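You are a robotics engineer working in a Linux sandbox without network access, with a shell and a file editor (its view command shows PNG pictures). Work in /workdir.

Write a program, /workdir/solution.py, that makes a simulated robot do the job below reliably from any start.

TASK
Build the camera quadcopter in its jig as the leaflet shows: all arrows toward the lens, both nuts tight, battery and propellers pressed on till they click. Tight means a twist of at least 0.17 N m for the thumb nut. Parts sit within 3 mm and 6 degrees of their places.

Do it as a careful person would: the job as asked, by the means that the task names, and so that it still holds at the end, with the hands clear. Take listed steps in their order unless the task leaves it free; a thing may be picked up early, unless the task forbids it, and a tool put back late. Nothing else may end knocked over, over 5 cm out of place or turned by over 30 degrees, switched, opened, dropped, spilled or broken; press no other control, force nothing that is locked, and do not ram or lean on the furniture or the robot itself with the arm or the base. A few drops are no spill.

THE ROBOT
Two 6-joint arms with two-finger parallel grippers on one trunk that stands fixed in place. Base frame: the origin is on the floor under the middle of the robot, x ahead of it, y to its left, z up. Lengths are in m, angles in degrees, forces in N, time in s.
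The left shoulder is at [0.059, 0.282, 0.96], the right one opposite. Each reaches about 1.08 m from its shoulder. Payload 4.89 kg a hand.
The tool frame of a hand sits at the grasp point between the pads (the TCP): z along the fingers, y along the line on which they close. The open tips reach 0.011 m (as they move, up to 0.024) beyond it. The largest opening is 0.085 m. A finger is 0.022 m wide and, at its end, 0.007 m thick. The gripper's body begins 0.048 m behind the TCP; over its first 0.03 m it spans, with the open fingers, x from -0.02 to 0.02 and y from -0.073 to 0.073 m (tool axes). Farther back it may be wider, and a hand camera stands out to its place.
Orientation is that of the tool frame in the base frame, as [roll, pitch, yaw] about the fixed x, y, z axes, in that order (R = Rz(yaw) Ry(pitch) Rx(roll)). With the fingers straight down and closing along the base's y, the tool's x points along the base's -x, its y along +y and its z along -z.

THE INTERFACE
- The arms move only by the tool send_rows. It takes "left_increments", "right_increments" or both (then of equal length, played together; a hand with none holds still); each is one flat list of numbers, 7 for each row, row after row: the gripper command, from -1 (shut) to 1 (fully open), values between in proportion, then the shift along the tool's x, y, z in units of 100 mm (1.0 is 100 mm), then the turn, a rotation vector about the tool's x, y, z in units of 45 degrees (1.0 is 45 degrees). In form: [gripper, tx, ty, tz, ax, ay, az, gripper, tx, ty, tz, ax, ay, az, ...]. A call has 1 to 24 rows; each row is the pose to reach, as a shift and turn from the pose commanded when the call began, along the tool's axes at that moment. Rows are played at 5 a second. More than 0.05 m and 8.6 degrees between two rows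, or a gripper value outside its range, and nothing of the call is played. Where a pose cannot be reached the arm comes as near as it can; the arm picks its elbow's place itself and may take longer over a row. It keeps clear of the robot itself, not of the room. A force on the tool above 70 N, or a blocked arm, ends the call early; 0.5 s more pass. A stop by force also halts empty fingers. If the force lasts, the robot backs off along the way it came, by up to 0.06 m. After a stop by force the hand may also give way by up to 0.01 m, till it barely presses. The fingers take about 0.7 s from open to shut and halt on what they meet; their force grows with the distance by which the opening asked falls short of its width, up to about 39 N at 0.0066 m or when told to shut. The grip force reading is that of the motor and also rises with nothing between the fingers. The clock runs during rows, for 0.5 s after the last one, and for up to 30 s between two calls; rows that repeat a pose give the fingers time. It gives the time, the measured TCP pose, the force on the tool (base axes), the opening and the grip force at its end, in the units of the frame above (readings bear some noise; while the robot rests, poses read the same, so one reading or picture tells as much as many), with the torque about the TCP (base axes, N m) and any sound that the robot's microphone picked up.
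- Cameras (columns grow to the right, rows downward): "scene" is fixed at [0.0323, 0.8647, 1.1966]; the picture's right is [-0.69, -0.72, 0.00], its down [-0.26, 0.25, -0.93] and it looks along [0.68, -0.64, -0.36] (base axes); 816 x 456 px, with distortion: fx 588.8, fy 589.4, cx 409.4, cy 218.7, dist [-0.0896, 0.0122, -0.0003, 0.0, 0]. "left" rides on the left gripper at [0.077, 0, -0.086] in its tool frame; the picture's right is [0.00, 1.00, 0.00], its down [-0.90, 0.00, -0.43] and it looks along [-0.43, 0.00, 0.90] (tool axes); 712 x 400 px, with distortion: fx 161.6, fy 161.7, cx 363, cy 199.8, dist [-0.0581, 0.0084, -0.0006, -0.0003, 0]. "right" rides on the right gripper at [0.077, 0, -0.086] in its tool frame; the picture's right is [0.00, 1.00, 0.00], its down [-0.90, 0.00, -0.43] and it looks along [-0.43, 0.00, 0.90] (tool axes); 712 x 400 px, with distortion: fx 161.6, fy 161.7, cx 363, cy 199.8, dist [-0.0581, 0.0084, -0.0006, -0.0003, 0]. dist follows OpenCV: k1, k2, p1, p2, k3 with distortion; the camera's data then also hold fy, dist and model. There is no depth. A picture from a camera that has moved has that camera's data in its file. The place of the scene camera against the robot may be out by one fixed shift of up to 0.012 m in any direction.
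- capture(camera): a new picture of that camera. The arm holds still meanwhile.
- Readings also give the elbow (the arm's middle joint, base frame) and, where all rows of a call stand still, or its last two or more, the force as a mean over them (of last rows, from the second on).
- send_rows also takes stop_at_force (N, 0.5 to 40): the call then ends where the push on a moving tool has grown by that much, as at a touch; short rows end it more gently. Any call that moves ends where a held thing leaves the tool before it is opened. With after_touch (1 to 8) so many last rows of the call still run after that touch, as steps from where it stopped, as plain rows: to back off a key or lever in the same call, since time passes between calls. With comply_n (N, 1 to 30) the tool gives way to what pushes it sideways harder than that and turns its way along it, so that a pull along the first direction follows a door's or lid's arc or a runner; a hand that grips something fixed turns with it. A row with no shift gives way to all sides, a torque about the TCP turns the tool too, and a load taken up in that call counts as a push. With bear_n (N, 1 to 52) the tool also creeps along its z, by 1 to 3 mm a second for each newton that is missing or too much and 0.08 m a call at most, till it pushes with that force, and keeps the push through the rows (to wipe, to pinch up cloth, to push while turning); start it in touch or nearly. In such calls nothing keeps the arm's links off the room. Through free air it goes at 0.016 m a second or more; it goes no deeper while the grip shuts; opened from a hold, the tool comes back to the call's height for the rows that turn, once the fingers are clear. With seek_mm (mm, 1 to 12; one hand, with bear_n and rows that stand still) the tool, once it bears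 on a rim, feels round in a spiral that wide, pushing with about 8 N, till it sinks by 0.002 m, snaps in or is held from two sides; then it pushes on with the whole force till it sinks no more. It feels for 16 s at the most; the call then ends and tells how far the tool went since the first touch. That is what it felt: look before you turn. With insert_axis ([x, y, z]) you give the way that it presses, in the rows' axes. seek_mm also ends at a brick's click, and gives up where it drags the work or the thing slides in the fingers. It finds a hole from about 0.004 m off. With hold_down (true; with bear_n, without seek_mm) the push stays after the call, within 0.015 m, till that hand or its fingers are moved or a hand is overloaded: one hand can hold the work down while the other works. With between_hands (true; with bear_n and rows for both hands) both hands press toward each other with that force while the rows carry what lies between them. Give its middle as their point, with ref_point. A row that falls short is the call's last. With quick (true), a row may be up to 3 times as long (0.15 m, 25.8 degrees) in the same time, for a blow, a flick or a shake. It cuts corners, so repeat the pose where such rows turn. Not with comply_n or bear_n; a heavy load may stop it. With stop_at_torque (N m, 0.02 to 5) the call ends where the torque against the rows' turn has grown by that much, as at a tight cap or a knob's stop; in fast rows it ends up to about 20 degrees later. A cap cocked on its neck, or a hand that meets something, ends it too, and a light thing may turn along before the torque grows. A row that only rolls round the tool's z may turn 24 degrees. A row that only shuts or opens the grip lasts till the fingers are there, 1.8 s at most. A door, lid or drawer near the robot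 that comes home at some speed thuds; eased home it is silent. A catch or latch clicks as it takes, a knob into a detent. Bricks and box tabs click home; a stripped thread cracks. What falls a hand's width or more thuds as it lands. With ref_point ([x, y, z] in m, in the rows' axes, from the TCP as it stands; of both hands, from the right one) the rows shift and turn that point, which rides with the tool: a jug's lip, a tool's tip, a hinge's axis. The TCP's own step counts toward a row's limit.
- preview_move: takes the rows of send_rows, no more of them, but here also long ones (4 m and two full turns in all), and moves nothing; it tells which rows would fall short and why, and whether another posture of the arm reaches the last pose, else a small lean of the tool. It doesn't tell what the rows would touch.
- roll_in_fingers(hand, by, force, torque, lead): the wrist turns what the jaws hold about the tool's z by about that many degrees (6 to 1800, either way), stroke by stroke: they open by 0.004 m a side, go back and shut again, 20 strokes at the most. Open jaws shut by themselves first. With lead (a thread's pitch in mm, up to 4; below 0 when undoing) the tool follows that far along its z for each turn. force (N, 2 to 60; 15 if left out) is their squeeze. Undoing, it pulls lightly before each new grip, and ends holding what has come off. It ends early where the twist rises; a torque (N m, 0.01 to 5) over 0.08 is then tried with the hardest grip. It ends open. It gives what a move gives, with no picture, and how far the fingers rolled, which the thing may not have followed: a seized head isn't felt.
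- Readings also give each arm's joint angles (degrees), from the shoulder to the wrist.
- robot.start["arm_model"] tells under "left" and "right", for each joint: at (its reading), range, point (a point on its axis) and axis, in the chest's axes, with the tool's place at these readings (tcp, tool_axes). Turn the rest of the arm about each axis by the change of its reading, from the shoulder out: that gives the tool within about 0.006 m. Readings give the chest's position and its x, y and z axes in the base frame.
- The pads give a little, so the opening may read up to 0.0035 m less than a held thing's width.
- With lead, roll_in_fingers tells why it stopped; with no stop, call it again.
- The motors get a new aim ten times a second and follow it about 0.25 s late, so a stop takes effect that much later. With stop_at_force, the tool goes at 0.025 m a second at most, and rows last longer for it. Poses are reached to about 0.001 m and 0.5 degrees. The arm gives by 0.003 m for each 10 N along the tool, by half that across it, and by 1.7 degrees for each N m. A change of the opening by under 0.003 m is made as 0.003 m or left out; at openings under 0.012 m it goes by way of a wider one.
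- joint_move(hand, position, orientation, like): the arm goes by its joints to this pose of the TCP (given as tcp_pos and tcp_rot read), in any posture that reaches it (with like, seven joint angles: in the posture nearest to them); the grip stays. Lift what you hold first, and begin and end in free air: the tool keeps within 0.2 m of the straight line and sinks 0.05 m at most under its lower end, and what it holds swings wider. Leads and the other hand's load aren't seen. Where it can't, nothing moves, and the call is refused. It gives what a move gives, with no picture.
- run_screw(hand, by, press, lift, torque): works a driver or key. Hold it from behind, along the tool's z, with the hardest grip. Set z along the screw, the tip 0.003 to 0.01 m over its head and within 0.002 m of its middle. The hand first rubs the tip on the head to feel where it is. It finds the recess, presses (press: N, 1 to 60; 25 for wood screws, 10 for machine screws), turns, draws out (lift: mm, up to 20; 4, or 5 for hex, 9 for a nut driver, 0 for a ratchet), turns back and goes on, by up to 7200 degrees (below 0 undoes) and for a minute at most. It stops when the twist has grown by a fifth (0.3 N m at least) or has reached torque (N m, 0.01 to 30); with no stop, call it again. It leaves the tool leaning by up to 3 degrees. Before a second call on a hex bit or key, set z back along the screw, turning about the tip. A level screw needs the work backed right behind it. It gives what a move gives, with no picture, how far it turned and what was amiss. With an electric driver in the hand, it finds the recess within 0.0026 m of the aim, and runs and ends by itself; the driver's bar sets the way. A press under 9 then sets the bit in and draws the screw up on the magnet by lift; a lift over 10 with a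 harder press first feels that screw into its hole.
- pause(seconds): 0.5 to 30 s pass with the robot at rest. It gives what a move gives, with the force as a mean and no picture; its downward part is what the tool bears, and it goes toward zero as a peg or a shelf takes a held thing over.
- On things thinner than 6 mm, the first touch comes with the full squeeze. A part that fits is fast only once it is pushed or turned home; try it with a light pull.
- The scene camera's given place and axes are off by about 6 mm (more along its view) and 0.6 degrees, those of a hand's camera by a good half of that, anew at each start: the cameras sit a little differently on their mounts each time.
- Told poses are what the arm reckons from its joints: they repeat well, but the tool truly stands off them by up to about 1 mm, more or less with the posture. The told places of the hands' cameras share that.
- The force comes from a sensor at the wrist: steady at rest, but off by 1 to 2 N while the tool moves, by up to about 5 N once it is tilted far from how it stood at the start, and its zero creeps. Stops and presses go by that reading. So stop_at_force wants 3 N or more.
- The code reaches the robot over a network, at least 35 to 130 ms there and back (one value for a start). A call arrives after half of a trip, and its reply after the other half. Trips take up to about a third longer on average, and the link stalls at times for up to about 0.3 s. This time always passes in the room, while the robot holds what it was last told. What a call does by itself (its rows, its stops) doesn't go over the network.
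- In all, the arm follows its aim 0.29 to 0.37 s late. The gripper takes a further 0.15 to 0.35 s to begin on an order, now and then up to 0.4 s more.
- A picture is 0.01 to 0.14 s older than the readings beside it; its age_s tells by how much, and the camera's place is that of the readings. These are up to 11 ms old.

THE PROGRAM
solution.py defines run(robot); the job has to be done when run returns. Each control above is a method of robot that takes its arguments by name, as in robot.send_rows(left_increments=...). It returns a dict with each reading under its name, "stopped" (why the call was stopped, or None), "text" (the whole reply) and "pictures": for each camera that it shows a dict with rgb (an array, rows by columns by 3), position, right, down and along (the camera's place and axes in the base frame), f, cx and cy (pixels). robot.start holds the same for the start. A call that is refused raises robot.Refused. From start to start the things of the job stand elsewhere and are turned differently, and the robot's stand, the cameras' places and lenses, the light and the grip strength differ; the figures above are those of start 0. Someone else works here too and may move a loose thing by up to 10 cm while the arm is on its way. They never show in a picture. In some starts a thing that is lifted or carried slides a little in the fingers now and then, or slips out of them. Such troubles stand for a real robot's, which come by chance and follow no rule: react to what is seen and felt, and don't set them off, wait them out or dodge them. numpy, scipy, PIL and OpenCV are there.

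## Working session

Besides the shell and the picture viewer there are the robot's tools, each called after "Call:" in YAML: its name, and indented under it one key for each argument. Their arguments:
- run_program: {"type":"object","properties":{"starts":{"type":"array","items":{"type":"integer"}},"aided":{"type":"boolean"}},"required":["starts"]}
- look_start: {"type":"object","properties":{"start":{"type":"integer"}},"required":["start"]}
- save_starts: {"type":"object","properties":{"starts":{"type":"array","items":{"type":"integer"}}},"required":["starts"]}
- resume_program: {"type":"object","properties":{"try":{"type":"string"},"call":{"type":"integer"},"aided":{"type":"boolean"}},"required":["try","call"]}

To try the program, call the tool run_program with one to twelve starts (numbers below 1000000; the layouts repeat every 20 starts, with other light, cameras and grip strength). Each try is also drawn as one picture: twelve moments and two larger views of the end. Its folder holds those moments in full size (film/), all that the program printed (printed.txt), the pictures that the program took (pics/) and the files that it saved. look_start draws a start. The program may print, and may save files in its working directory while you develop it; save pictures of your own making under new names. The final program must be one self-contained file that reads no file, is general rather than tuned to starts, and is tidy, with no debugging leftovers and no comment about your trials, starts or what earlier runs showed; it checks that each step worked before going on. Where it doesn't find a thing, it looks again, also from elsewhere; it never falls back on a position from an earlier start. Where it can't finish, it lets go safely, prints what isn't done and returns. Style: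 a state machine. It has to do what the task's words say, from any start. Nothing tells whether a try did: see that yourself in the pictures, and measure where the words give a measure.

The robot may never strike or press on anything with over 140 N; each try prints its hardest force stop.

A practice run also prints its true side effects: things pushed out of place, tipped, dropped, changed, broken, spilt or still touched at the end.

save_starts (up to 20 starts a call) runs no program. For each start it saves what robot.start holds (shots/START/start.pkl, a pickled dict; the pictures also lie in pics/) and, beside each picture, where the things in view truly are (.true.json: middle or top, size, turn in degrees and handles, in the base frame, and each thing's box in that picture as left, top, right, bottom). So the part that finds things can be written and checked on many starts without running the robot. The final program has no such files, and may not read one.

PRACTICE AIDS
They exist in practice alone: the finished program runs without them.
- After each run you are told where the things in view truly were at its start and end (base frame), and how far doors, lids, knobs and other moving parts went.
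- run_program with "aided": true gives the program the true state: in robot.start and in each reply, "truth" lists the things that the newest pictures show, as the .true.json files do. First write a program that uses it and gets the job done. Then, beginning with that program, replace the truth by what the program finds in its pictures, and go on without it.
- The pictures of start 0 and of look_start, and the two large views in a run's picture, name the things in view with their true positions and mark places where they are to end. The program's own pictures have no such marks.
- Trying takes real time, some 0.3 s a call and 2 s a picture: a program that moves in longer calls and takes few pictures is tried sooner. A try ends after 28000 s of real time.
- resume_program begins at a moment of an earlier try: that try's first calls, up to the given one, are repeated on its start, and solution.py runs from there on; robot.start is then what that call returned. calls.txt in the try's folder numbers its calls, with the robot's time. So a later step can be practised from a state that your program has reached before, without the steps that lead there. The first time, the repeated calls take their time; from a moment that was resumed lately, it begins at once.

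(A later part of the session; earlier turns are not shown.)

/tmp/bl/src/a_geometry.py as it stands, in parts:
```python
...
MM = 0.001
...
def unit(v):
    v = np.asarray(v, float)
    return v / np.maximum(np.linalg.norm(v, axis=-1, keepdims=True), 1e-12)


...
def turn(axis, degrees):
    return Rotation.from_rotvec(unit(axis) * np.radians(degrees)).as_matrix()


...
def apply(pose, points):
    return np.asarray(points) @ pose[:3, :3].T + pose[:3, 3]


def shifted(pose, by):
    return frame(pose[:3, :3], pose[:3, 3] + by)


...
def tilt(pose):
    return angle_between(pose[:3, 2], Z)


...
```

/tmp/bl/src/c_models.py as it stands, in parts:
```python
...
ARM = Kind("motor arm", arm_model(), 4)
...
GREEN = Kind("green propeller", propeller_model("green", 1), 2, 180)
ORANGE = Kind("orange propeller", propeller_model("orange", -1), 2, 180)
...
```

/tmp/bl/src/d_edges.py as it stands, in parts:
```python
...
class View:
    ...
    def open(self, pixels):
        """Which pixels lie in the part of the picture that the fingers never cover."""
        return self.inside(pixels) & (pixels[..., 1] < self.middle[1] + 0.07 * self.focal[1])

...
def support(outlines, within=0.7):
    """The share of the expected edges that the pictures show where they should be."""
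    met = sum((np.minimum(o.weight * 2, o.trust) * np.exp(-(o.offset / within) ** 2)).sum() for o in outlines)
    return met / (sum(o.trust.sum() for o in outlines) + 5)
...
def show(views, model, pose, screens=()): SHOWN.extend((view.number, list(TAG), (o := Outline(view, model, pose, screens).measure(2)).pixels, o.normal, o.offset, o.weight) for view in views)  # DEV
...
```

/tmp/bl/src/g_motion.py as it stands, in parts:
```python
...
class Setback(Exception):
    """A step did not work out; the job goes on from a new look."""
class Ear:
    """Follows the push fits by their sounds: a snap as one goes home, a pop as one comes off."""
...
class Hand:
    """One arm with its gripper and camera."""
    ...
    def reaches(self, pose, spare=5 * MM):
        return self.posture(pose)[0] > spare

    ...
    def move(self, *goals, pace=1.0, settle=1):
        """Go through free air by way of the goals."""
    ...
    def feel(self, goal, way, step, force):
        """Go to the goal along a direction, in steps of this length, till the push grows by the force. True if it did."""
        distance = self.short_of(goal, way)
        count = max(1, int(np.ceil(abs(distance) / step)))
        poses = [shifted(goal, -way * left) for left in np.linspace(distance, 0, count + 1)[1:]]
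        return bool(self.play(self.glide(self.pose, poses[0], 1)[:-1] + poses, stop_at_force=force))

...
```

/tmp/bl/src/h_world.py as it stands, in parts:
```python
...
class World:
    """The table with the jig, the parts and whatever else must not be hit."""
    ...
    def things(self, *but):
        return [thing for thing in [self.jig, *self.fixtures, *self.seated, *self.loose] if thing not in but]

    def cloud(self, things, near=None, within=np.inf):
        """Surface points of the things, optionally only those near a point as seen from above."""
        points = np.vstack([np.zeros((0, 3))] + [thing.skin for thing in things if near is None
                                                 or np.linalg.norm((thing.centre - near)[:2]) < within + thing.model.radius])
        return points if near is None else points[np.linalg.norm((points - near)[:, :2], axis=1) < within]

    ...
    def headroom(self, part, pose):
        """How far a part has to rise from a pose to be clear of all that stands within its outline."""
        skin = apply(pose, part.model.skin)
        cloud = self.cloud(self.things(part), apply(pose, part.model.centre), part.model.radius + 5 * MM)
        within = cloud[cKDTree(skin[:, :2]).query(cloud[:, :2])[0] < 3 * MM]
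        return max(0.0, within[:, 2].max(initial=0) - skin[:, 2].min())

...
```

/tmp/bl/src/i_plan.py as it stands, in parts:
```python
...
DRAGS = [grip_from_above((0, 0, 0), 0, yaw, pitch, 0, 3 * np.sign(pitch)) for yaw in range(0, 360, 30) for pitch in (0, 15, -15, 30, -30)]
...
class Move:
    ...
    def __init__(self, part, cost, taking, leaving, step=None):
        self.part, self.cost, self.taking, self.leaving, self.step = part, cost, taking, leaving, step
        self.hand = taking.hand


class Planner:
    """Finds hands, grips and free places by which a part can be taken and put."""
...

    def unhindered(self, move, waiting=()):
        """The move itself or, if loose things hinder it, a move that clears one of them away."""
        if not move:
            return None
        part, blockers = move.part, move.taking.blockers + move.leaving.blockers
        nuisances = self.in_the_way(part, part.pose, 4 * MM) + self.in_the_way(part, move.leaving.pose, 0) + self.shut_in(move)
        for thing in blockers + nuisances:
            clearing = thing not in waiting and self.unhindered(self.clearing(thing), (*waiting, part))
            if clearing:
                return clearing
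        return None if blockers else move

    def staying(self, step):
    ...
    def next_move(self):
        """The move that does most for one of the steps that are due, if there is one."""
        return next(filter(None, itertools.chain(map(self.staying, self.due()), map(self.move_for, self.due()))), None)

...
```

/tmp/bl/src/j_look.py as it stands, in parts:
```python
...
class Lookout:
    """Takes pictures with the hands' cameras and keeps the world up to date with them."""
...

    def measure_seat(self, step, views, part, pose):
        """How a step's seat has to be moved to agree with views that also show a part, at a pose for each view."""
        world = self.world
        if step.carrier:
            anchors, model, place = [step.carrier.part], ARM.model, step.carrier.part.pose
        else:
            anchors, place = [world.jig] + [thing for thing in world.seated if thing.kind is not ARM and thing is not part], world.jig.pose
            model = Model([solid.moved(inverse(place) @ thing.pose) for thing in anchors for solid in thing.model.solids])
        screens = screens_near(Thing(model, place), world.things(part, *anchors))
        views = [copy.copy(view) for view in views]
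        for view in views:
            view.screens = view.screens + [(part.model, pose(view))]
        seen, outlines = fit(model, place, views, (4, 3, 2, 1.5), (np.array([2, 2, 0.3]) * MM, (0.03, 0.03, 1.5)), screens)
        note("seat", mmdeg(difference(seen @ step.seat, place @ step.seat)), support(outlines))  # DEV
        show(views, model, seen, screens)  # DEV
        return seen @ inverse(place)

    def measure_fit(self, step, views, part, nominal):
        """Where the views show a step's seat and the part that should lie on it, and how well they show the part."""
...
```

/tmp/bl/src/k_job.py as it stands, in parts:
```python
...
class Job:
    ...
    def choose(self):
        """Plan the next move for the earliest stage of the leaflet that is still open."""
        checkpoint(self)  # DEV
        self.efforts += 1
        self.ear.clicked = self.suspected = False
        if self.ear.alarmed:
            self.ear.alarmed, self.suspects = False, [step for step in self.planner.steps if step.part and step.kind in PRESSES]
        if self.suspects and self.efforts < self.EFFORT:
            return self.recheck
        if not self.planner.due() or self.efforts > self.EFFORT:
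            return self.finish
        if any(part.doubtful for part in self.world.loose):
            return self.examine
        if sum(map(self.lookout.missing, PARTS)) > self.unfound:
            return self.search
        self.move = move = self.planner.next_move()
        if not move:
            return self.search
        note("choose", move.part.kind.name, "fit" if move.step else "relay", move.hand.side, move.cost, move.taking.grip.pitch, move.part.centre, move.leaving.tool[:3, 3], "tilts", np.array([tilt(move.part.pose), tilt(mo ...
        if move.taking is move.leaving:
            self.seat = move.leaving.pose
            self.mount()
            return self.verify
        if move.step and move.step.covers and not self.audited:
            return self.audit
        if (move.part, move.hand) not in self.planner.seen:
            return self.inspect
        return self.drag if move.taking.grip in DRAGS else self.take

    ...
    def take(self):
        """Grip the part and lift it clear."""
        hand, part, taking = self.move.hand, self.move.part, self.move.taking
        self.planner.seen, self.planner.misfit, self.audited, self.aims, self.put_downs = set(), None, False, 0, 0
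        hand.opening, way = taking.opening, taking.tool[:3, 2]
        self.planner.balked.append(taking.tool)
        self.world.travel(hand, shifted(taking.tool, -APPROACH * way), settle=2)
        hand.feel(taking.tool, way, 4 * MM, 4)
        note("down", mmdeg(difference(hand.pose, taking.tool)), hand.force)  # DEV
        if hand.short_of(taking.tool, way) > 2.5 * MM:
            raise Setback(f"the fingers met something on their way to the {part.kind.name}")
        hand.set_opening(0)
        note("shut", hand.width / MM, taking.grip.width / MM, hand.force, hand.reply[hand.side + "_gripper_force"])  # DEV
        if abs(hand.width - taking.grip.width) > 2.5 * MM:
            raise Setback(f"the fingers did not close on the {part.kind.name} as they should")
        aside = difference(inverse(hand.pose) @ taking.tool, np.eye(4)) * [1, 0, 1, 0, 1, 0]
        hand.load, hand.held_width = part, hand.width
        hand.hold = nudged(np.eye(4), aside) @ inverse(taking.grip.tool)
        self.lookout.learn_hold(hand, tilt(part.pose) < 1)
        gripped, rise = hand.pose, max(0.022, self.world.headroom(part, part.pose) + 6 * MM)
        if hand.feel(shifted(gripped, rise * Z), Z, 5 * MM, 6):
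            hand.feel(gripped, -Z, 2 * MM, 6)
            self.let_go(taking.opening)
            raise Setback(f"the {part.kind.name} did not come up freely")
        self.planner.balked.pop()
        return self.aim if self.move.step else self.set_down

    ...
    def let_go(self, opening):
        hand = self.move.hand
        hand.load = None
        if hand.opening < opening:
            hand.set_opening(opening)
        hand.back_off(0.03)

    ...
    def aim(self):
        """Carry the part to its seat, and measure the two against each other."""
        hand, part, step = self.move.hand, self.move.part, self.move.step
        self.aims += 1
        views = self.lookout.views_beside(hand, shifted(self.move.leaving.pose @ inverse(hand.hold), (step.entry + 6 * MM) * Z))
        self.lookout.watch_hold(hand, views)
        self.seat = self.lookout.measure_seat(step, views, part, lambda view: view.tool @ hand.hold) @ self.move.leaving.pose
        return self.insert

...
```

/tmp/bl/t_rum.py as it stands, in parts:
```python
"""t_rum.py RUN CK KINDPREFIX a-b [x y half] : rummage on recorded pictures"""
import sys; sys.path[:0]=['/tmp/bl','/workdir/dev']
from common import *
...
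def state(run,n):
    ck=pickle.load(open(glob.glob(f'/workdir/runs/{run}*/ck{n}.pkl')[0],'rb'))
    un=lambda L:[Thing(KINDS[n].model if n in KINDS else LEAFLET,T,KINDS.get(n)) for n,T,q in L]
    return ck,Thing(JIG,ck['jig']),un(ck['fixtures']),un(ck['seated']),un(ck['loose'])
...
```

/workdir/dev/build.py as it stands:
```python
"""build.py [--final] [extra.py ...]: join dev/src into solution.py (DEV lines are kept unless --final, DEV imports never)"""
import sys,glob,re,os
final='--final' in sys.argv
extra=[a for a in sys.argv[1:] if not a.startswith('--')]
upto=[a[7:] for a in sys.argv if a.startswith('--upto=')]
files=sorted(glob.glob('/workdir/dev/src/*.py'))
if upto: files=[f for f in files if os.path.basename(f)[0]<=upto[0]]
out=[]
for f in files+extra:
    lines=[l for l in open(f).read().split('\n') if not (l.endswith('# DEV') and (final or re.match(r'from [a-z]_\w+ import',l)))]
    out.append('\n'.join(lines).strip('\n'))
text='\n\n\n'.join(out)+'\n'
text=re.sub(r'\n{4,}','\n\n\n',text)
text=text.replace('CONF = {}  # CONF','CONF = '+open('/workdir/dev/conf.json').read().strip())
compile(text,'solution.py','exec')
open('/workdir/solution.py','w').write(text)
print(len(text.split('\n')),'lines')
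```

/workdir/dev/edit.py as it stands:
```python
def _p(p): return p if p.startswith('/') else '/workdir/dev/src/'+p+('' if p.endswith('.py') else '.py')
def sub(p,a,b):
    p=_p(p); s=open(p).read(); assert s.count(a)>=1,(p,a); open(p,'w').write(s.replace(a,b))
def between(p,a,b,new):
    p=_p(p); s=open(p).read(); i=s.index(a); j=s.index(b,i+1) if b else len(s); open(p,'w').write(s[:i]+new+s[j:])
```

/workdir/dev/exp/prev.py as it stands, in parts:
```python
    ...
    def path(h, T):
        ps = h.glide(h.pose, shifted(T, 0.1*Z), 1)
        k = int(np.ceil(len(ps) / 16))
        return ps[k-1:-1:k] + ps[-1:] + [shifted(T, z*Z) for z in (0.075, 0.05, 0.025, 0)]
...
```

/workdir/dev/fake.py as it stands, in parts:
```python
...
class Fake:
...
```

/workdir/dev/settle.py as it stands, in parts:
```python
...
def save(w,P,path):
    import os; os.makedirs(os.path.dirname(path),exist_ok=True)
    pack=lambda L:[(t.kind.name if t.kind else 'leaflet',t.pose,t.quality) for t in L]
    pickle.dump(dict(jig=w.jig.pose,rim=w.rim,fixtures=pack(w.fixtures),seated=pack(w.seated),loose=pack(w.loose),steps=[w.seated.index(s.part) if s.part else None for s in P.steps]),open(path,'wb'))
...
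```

```bash
cd /workdir; ls runs/045_start213 | tr '\n' ' ' | tail -c 600; echo; grep -n -A22 'CHECKPOINT 937' runs/045_start213/log.txt | cut -c1-220; grep -n -A22 'CHECKPOINT 985' runs/045_start216/log.txt | cut -c1-220;  grep -n 'CHECKPOINT 9[89]' runs/045_start216/log.txt; sed -n '/^def hover/,/^def refine/p' dev/src/e_search.py; sed -n '/^class Thing/,/^def /p' dev/src/*.py | head -40
```

```text
pkl ck1012.pkl ck1046.pkl ck1056.pkl ck1071.pkl ck1090.pkl ck1101.pkl ck1136.pkl ck1149.pkl ck128.pkl ck145.pkl ck183.pkl ck204.pkl ck221.pkl ck247.pkl ck279.pkl ck303.pkl ck313.pkl ck334.pkl ck357.pkl ck381.pkl ck392.pkl ck418.pkl ck442.pkl ck452.pkl ck468.pkl ck478.pkl ck503.pkl ck507.pkl ck532.pkl ck542.pkl ck558.pkl ck569.pkl ck576.pkl ck600.pkl ck647.pkl ck661.pkl ck671.pkl ck721.pkl ck744.pkl ck756.pkl ck776.pkl ck79.pkl ck790.pkl ck815.pkl ck851.pkl ck900.pkl ck926.pkl ck937.pkl ck953.pkl ck966.pkl ck977.pkl ck989.pkl film film.png log.pkl log.txt pics printed.txt shown.pkl solution.py 
801:CHECKPOINT 937 seated 16
802-choose orange propeller relay right 16.72 0 [ 0.74 -0.13  0.76] [ 0.55 -0.11  0.8 ] tilts [156.  80.  37.  55.]
803-== inspect t=1834 call=937 cpu=157
804-remeasure orange propeller 3 [0.87] [ 0.12  0.33  0.3  -0.44 -0.91 -0.21] 156.19
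805-grounded 0.41
806-== choose t=1848 call=943 cpu=158
807-choose orange propeller relay right 14.32 0 [ 0.74 -0.13  0.76] [0.57 0.05 0.8 ] tilts [156.  80.  36.  55.]
808-== take t=1848 call=943 cpu=158
809-down [-0.39  0.44  0.7  -0.01 -0.03  0.11] [0.3 0.5 2.6]
810-shut 13.6 14.0 [0.5 0.5 2.5] 33.8
811-hold [-0.07  0.06 -0.06 -0.57 -0.52  0.51] sight [ 0.01  0.06 -0.24 -0.58 -0.99  0.51] 0.62
812-== set_down t=1858 call=948 cpu=158
813-slide [ -0.75  -0.26  -0.58  -0.08 -11.44   0.1 ] px 2.43 [0.36 0.2  0.14 0.3  0.29 0.27 0.15 0.14 0.12]
814-set [-0.01  0.62 -3.56 -0.08 -0.12  0.1 ] [-3.9 -1.2  2.9]
815-== choose t=1869 call=953 cpu=159
816-CHECKPOINT 953 seated 16
817-== examine t=1869 call=953 cpu=159
818-lag [-1.72 -1.41  0.66] [-0.22  0.03 -0.35] [0.5 0.5 1.1]
819-lag [-2.12 -2.31  0.36] [-0.22  0.03 -0.35] [ 0.7 -0.1  0.8]
820-rummage orange propeller [(2.78, 0.76, 942, 0), (2.78, 0.76, 942, 0), (2.78, 0.76, 942, 0), (2.78, 0.76, 942, 0)]
821-examined orange propeller [614.53  65.87 746.14] 0.0 0.76 5
822-== choose t=1887 call=966 cpu=165
823-CHECKPOINT 966 seated 16
832:CHECKPOINT 985 seated 17
833-choose green propeller relay left 18.02 0 [0.78 0.04 0.77] [0.57 0.1  0.82] tilts [146.  65.  56.  25.]
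834-== inspect t=1906 call=985 cpu=203
835-remeasure green propeller 3 [0.79] [ 0.05  0.03  0.19 -0.79 -0.04  0.3 ] 146.39
836-grounded 0.07
837-== choose t=1928 call=991 cpu=203
838-choose green propeller relay left 16.06 0 [0.78 0.04 0.77] [0.57 0.1  0.82] tilts [146.  65.  56.  25.]
839-== take t=1928 call=991 cpu=206
840-SETBACK there is no clear way for the left hand
841-== recover t=1928 call=991 cpu=207
842-   > 992 pause {'seconds': 1} 
843-== choose t=1934 call=993 cpu=207
844-CHECKPOINT 993 seated 17
845-choose green propeller relay left 18.05 0 [0.78 0.04 0.77] [0.6  0.14 0.82] tilts [146.  65.  56.  25.]
846-== inspect t=1934 call=993 cpu=211
847-remeasure green propeller 3 [0.78] [ 0.49 -0.05 -0.8   0.24  0.06  0.13] 146.18
848-grounded -0.3
849-== choose t=1948 call=1000 cpu=213
850-choose green propeller relay left 16.96 0 [0.79 0.04 0.77] [0.56 0.07 0.77] tilts [146.  40.  62.  52.]
851-== take t=1948 call=1000 cpu=217
852-down [0.7  0.35 0.26 0.21 0.07 0.27] [0.2 1.3 0.3]
853-shut 2.0 2.0 [1.6 0.2 1.9] 22.0
854-hold [-0.  0. -0.  0. -0. -0.] sight [-0.39  0.   -1.65  0.   -0.02 -0.  ] 0.15
832:CHECKPOINT 985 seated 17
844:CHECKPOINT 993 seated 17
def hover(thing, others, table):
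    """How far a thing is from resting on the table or on any of the others; below zero if it is sunk into them."""
    return min([thing.skin[:, 2].min() - table] + [other.gap(thing.skin).min() for other in neighbours(thing, others)])


def grounded(thing, others, table):
    """The thing, set onto what lies under it if it was fitted a little too high or too low."""
    gap = hover(thing, others, table)
    if abs(gap) < 3 * MM and abs(thing.skin[:, 2].min() - table) > 0.1 * MM:
        thing.pose = shifted(thing.pose, -gap * Z)
    return thing


def refine(thing, views, others, table, reaches=(9, 7, 5, 3, 2), stride=2):
class Thing:
    """A model at a pose."""

    def __init__(self, model, pose, kind=None):
        self.model, self.pose, self.kind = model, pose, kind
        self.quality, self.doubtful, self.placed = 1.0, False, (None, None)

    @property
    def centre(self):
        return apply(self.pose, self.model.centre)

    @property
    def skin(self):
        if self.placed[0] is not self.pose:
            self.placed = self.pose, apply(self.pose, self.model.skin)
        return self.placed[1]

    def gap(self, points):
        return self.model.gap(apply(inverse(self.pose), points))


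REST = Kind("plate rest", tray_model(74, 74, 4, rails("pink", "")), period=90)
TRAYS = [Kind("propeller board", tray_model(114, 33.7, 8, [pin(x, 0, 2.5, 8, 15) for x in (-84, -28, 28, 84)]), period=180), REST,
         Kind("hardware board", tray_model(44.7, 44.7, 8, [pin(28 * i, 28 * j, 2.5, 8, 15) for i, j in CORNERS]), period=90)]
ARM = Kind("motor arm", arm_model(), 4)
CLAMP = Kind("clamp plate", clamp_model())
DECK = Kind("top deck", deck_model())
BATTERY = Kind("battery", battery_model(), period=180)
SPEED = Kind("speed controller", board_model("red"), square=True)
FLIGHT = Kind("flight controller", board_model("purple"), square=True)
GREEN = Kind("green propeller", propeller_model("green", 1), 2, 180)
ORANGE = Kind("orange propeller", propeller_model("orange", -1), 2, 180)
NUT = Kind("thumb nut", nut_model(), 2, 0)
SLEEVE = Kind("spacer sleeve", sleeve_model(), 2, 0, reversible=True)
LENS = Kind("flight camera", camera_model(), square=True)
PARTS = [ARM, CLAMP, DECK, BATTERY, SPEED, FLIGHT, GREEN, ORANGE, NUT, SLEEVE, LENS]
from c_hand_shape import *  # DEV


# ---------------------------------------------------------------- pictures, and edges in them
```

```bash
cd /workdir; export OMP_NUM_THREADS=1; python - <<'E'
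import sys; sys.path[:0]=['/workdir/dev']
from edit import *
f='i_plan.py'
sub(f,'''        self.hand = taking.hand

''','''        self.hand, self.escape = taking.hand, None

''')
sub(f,'''    def unhindered(self, move, waiting=()):
        """The move itself or, if loose things hinder it, a move that clears one of them away."""
        if not move:
            return None
''','''    def escape(self, move):
        """The shift that gets a gripped part out from under the fitted arms and propellers, if any does.

        Lifted straight from under them, it would lever the quadcopter out of the jig.
        """
        world, hand, part, tool = self.world, move.hand, move.part, move.taking.tool
        bodies = [(part.model, part.pose), hand.bodies(tool, move.taking.grip.width)[0]]
        jutting = [thing for thing in world.seated if thing.kind in (ARM, GREEN, ORANGE) and part.kind is not ARM]
        over, around = (world.cloud(things, tool[:3, 3], 0.22) for things in (jutting, world.things(part)))

        def room(shift, cloud):
            return world.room([(model, shifted(pose, shift)) for model, pose in bodies], cloud, 3 * MM)

        def open_above(shift, need):
            return all(room(shift + lift * Z, over) > need for lift in np.arange(0.004, 0.07, 0.002))

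        if move.taking.grip in DRAGS or any(open_above(2 * MM * way, 0.2 * MM) for way in (0 * X, X, -X, Y, -Y)):
            return np.zeros(3)
        ways = [turn(Z, yaw) @ turn(Y, -slope) @ X for slope in (50, 25, 8) for yaw in range(0, 360, 20)]
        least = min(room(0, around), MM) - 0.7 * MM
        for distance in np.arange(0.002, 0.08, 0.002):
            ways = [way for way in ways if room(distance * way, around) > min(least + 0.05 * distance, MM)
                    and hand.reaches(shifted(tool, distance * way))]
            for way in ways:
                if open_above(distance * way, 2.8 * MM):
                    return distance * way
        return None

    def unhindered(self, move, waiting=()):
        """The move itself or, if loose things hinder it, a move that clears one of them away."""
        if not move:
            return None
''')
sub(f,'''        return None if blockers else move
''','''        move.escape = None if blockers else self.escape(move)
        return None if move.escape is None else move
''')
f='k_job.py'
between(f,'        gripped, rise = hand.pose','        self.planner.balked.pop()','''        rise = max(0.022, self.world.headroom(part, shifted(part.pose, self.move.escape)) + 6 * MM)
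        for shift in filter(np.any, (self.move.escape, rise * Z)):
            start = hand.pose
            if hand.feel(shifted(start, shift), unit(shift), 5 * MM, 6):
                hand.feel(start, -unit(shift), 2 * MM, 6)
                self.let_go(taking.opening)
                raise Setback(f"the {part.kind.name} did not come up freely")
''')
sub(f,'''180 - tilt(move.leaving.tool)]).round())''','''180 - tilt(move.leaving.tool)]).round(), "" if move.escape is None or not move.escape.any() else ("ESCAPE", move.escape / MM))''')
E
cat > /tmp/w.py <<'E'
import sys; sys.path[:0]=['/workdir/dev']
from t_rum import *
from k_job import *
from fake import Fake
def world_of(run,n):
    ck,jig,fx,se,lo=state(run,n); r=Fake(0,[]); w=World([Hand(r,s,Ear()) for s in('left','right')])
    w.jig,w.fixtures,w.seated,w.loose,w.rim,w.wall=jig,fx,se,lo,ck['rim'],ck['wall']; P=Planner(w)
    for s,i in zip(P.steps,ck['steps']): s.part=None if i is None else se[i]
    return w,P,Lookout(w,P)
E
cat > /tmp/y1.py <<'E'
from w import *
e0=Planner.escape
def esc(self,m):
    t=time.time(); r=e0(self,m); print('  escape',m.part.kind.name,None if r is None else r/MM,'%.1fs'%(time.time()-t)); return r
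Planner.escape=esc
for run,n in (('045_start213',937),('045_start216',985),('045_start216',993)):
    w,P,L=world_of(run,n); t=time.time(); m=P.next_move()
    print(run,n,m and (m.part.kind.name,m.part.centre,m.hand.side,m.taking.grip in DRAGS,m.taking.tool[:3,2],m.taking.grip.width),'%.1fs'%(time.time()-t))
E
cd /tmp; python y1.py
```

```text
  escape orange propeller [-10.22   -3.72    5.071] 4.7s
045_start213 937 ('orange propeller', array([ 0.742, -0.126,  0.757]), 'right', False, array([-0.595,  0.073, -0.8  ]), 0.014) 12.1s
  escape green propeller [-23.564   0.     10.988] 1.1s
045_start216 985 ('green propeller', array([0.785, 0.036, 0.772]), 'left', False, array([ 0.55 , -0.618, -0.561]), 0.0045000000000000005) 10.6s
  escape green propeller [-23.564   0.     10.988] 1.0s
045_start216 993 ('green propeller', array([0.785, 0.036, 0.772]), 'left', False, array([ 0.554, -0.623, -0.552]), 0.0045000000000000005) 5.1s
```

```bash
cd /workdir; python - <<'E'
import glob,re,numpy as np
out=[]
for f in sorted(glob.glob('runs/0[34][0-9]_*/log.txt')):
    st=None; ch=''
    for l in open(f):
        if l.startswith('== '): st=l.split()[1]
        if l.startswith('choose '): ch=l[7:22]
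        if l.startswith('seat ') and st=='aim': out.append((float(l.split()[-1]),f[5:17],ch))
out.sort(); print(len(out)); print(out[:25])
E
cat >> /tmp/y1.py <<'E'
    im=Image.new('RGB',(700,700),'white'); d=ImageDraw.Draw(im); c=m.part.centre
    def dots(P,col):
        for p in P: d.point((350-(p[1]-c[1])*2500,350-(p[0]-c[0])*2500),fill=col)
    dots(w.jig.skin,'#ccc'); dots(w.cloud(w.seated),'black'); dots(m.part.skin,'red'); dots(m.part.skin+m.escape,'blue')
    dots(apply(m.taking.tool,m.hand.bodies(m.taking.tool,m.taking.grip.width)[0][0].skin)+m.escape,'green')
    ims=globals().setdefault('ims',[]); ims.append(im)
o=Image.new('RGB',(1400,700)); o.paste(ims[0],(0,0)); o.paste(ims[1],(700,0)); o.save('/tmp/a.png')
E
python - <<'E'
import sys; sys.path[:0]=['/workdir/dev']
from edit import *
f='i_plan.py'
sub(f,'for model, pose in bodies], cloud, 3 * MM)\n\n        def open_above','for model, pose in bodies], cloud, 5 * MM)\n\n        def open_above')
sub(f,'open_above(distance * way, 2.8 * MM)','open_above(distance * way, 4.5 * MM)')
E
cd /tmp; export OMP_NUM_THREADS=1; python y1.py
```

```text
972
[(0.06, '045_start216', 'green propeller'), (0.08, '045_start213', 'orange propelle'), (0.09, '045_start216', 'green propeller'), (0.09, '045_start216', 'green propeller'), (0.1, '045_start216', 'green propeller'), (0.11, '045_start216', 'green propeller'), (0.12, '045_start216', 'green propeller'), (0.13, '045_start213', 'orange propelle'), (0.14, '045_start213', 'orange propelle'), (0.27, '045_start215', 'top deck fit le'), (0.28, '045_start215', 'top deck fit le'), (0.28, '045_start215', 'top deck fit le'), (0.29, '045_start215', 'top deck fit le'), (0.33, '037_start200', 'motor arm fit l'), (0.34, '037_start198', 'motor arm fit l'), (0.34, '039_start220', 'motor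 arm fit l'), (0.36, '039_start218', 'motor arm fit l'), (0.38, '037_start204', 'motor arm fit l'), (0.38, '038_start210', 'motor arm fit l'), (0.41, '041_start222', 'speed controlle'), (0.42, '033_start190', 'motor arm fit l'), (0.42, '037_start198', 'motor arm fit l'), (0.42, '037_start198', 'motor arm fit l'), (0.42, '037_start200', 'motor arm fit l'), (0.42, '038_start210', 'motor arm fit l')]
  escape orange propeller [-9.72  -8.156  5.917] 4.1s
045_start213 937 ('orange propeller', array([ 0.742, -0.126,  0.757]), 'right', False, array([-0.595,  0.073, -0.8  ]), 0.014) 10.8s
  escape green propeller [-25.377   0.     11.833] 1.1s
045_start216 985 ('green propeller', array([0.785, 0.036, 0.772]), 'left', False, array([ 0.55 , -0.618, -0.561]), 0.0045000000000000005) 10.1s
  escape green propeller [-25.377   0.     11.833] 1.0s
045_start216 993 ('green propeller', array([0.785, 0.036, 0.772]), 'left', False, array([ 0.554, -0.623, -0.552]), 0.0045000000000000005) 4.7s
```

View /tmp/a.png

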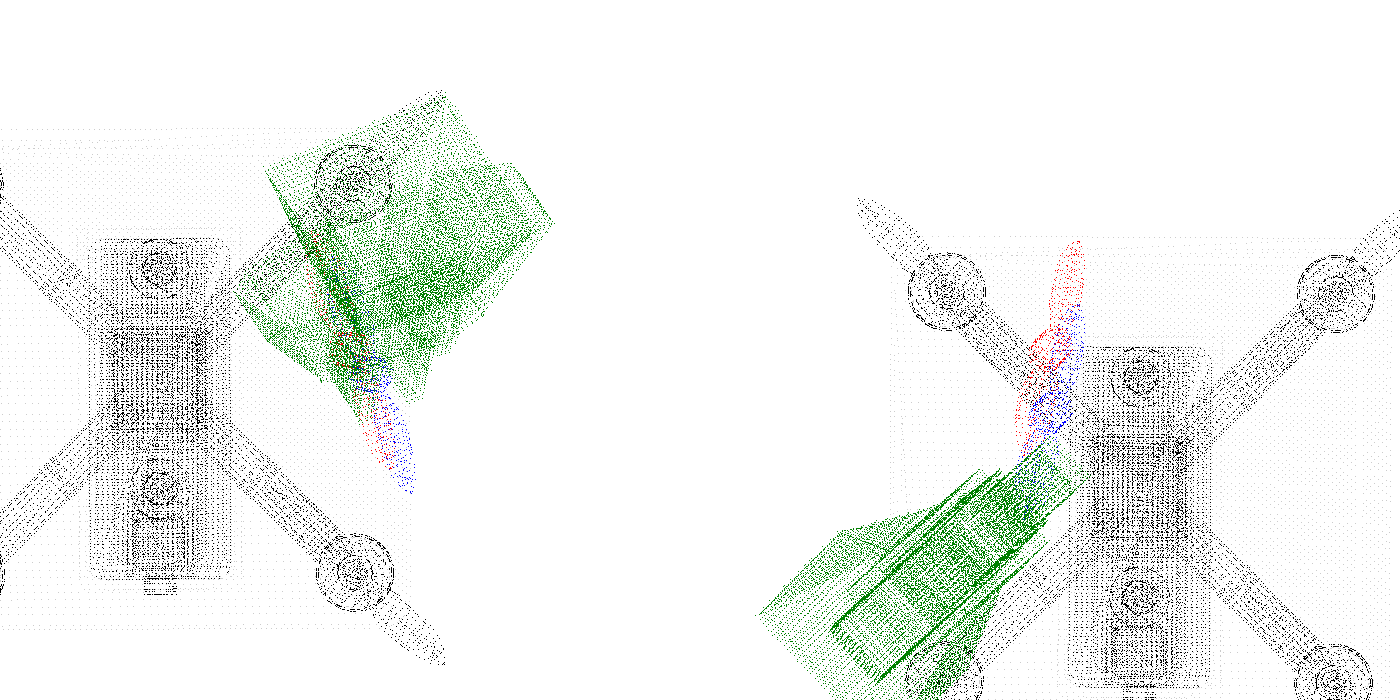

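```bash
cd /workdir; export OMP_NUM_THREADS=1; python - <<'E'
import sys; sys.path[:0]=['/workdir/dev']
from edit import *
f='j_look.py'
sub(f,'def measure_seat(self, step, views, part, pose):','def measure_seat(self, step, views, part, pose, least=0.0):')
sub(f,'''        show(views, model, seen, screens)  # DEV
''','''        show(views, model, seen, screens)  # DEV
        if support(outlines) < least:
            raise Setback(f"the seat of the {part.kind.name} is not to be seen in its place")
''')
sub('k_job.py','''        self.seat = self.lookout.measure_seat(step, views, part, lambda view: view.tool @ hand.hold) @ self.move.leaving.pose
''','''        self.seat = self.lookout.measure_seat(step, views, part, lambda view: view.tool @ hand.hold, 0.17) @ self.move.leaving.pose
''')
E
cat dev/exp/stress.py; head -20 dev/t_plan.py; sed -n '/^def support/,/^def /p' dev/src/d_edges.py
```

```text
def pre(job):
    """Practice only: lets go of some parts on their way, to exercise the recovery."""
    rng = np.random.default_rng(int(abs(job.robot.start['right_tcp_pos'][0] * 1e4) + abs(job.robot.start['left_tcp_pos'][1] * 1e5)) + CONF.get('seed', 0))
    aim, tried = job.aim, set()
    def stressed():
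        hand, part, step, w = job.move.hand, job.move.part, job.move.step, job.world
        first = step not in tried; tried.add(step)
        if first and rng.random() < CONF.get('p', 0.3) and part.kind.name.split()[0] not in CONF.get('spare', ()):
            hover = shifted(job.move.leaving.pose @ inverse(hand.hold), (step.entry + 6 * MM) * Z)
            cloud = w.cloud(w.things(part))
            for _ in range(40):
                r, a = rng.uniform(0.02, 0.14), rng.uniform(0, 2 * np.pi)
                pose = hover.copy(); pose[:2, 3] = w.jig.pose[:2, 3] + r * np.array([np.cos(a), np.sin(a)]); pose[2, 3] = max(hover[2, 3], w.table + 0.065)
                while w.clearance(hand, pose, cloud, 0.012) < 0.01 and pose[2, 3] < w.table + 0.15: pose[2, 3] += 0.005
                if hand.reaches(pose) and w.route(hand, pose):
                    w.travel(hand, pose)
                    note('STRESS drop', part.kind.name, (inverse(w.jig.pose) @ pose)[:3, 3] / MM)
                    hand.opening = hand.width + 8 * MM
                    hand.send([np.eye(4)] * 3)
                    hand.opening = 0
                    hand.send([np.eye(4)] * 3)
                    break
        return aim()
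    stressed.__name__ = 'aim'
    job.aim = stressed
"""offline planner test on the detected layouts"""
import sys; sys.path[:0]=['/workdir/dev']
from common import *
from i_plan import *
from fake import Fake
K={k.name:k for k in TRAYS+PARTS}
def mkworld(l):
    r=Fake(l,[]); w=World([Hand(r,s,Ear()) for s in('left','right')])
    F=pickle.load(open(f'/workdir/dev/found/{l}.pkl','rb'))
    w.jig=Thing(JIG,F[0][1]); w.fixtures=[Thing(LEAFLET,F[1][1])]+[Thing(K[n].model,T,K[n]) for n,T,q in F[2:5]]
    w.loose=[Thing(K[n].model,T,K[n]) for n,T,q in F[5:]]
    w.rim=ConvexHull(np.array([apply(w.jig.pose,(x,y,0))[:2] for x in(-.3,.24) for y in(-.58,.58)])).equations
    w.wall=w.jig.pose[0,3]+.49
    return w
if __name__=='__main__':
  for l in map(int,sys.argv[1:]):
    w=mkworld(l); P=Planner(w); txt=''; t=time.time(); worst=0
    for st in P.steps:
        for k in range(8):
            t1=time.time(); m=P.move_for(st); worst=max(worst,time.time()-t1)
def support(outlines, within=0.7):
    """The share of the expected edges that the pictures show where they should be."""
    met = sum((np.minimum(o.weight * 2, o.trust) * np.exp(-(o.offset / within) ** 2)).sum() for o in outlines)
    return met / (sum(o.trust.sum() for o in outlines) + 5)
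RECORD, TAG, LOG = [], [], []  # DEV
def note(*words): LOG.append(" ".join(str(np.round(w, 2)) if isinstance(w, (float, np.ndarray, np.floating)) else str(w) for w in words))  # DEV
```

```bash
cd /workdir; export OMP_NUM_THREADS=1; (python dev/t_plan.py 3 | tail -2 | cut -c1-400 & python dev/t_plan.py 12 | tail -2 | cut -c1-400; wait); sed -i "s/rng.random() < CONF.get('p', 0.3) and/rng.random() < CONF.get(part.kind.name.split()[-1], CONF.get('p', 0.3)) and/" dev/exp/stress.py; echo '{"stop":99,"p":0.13,"propeller":0.5,"arm":0.25,"seed":2}' > dev/conf.json; python dev/build.py dev/exp/harness.py dev/exp/stress.py; python dev/lint.py | tail -12; cp -r dev/src dev/src_bak_2115
```

```text
3 2s/1 
12 7s/5  mot:4 [greT96>40>0]
2846 lines
unused local .0 in genexpr
unused local .0 in genexpr
unused local .0 in genexpr
unused local .0 in genexpr
unused local hand in sound
unused local .0 in genexpr
unused local n in restore
unused local T in restore
unused local q in lambda
unused globals ['json', 'os', 'run', 'sound']
attrs never read ['rgb']
long lines 23 401
```

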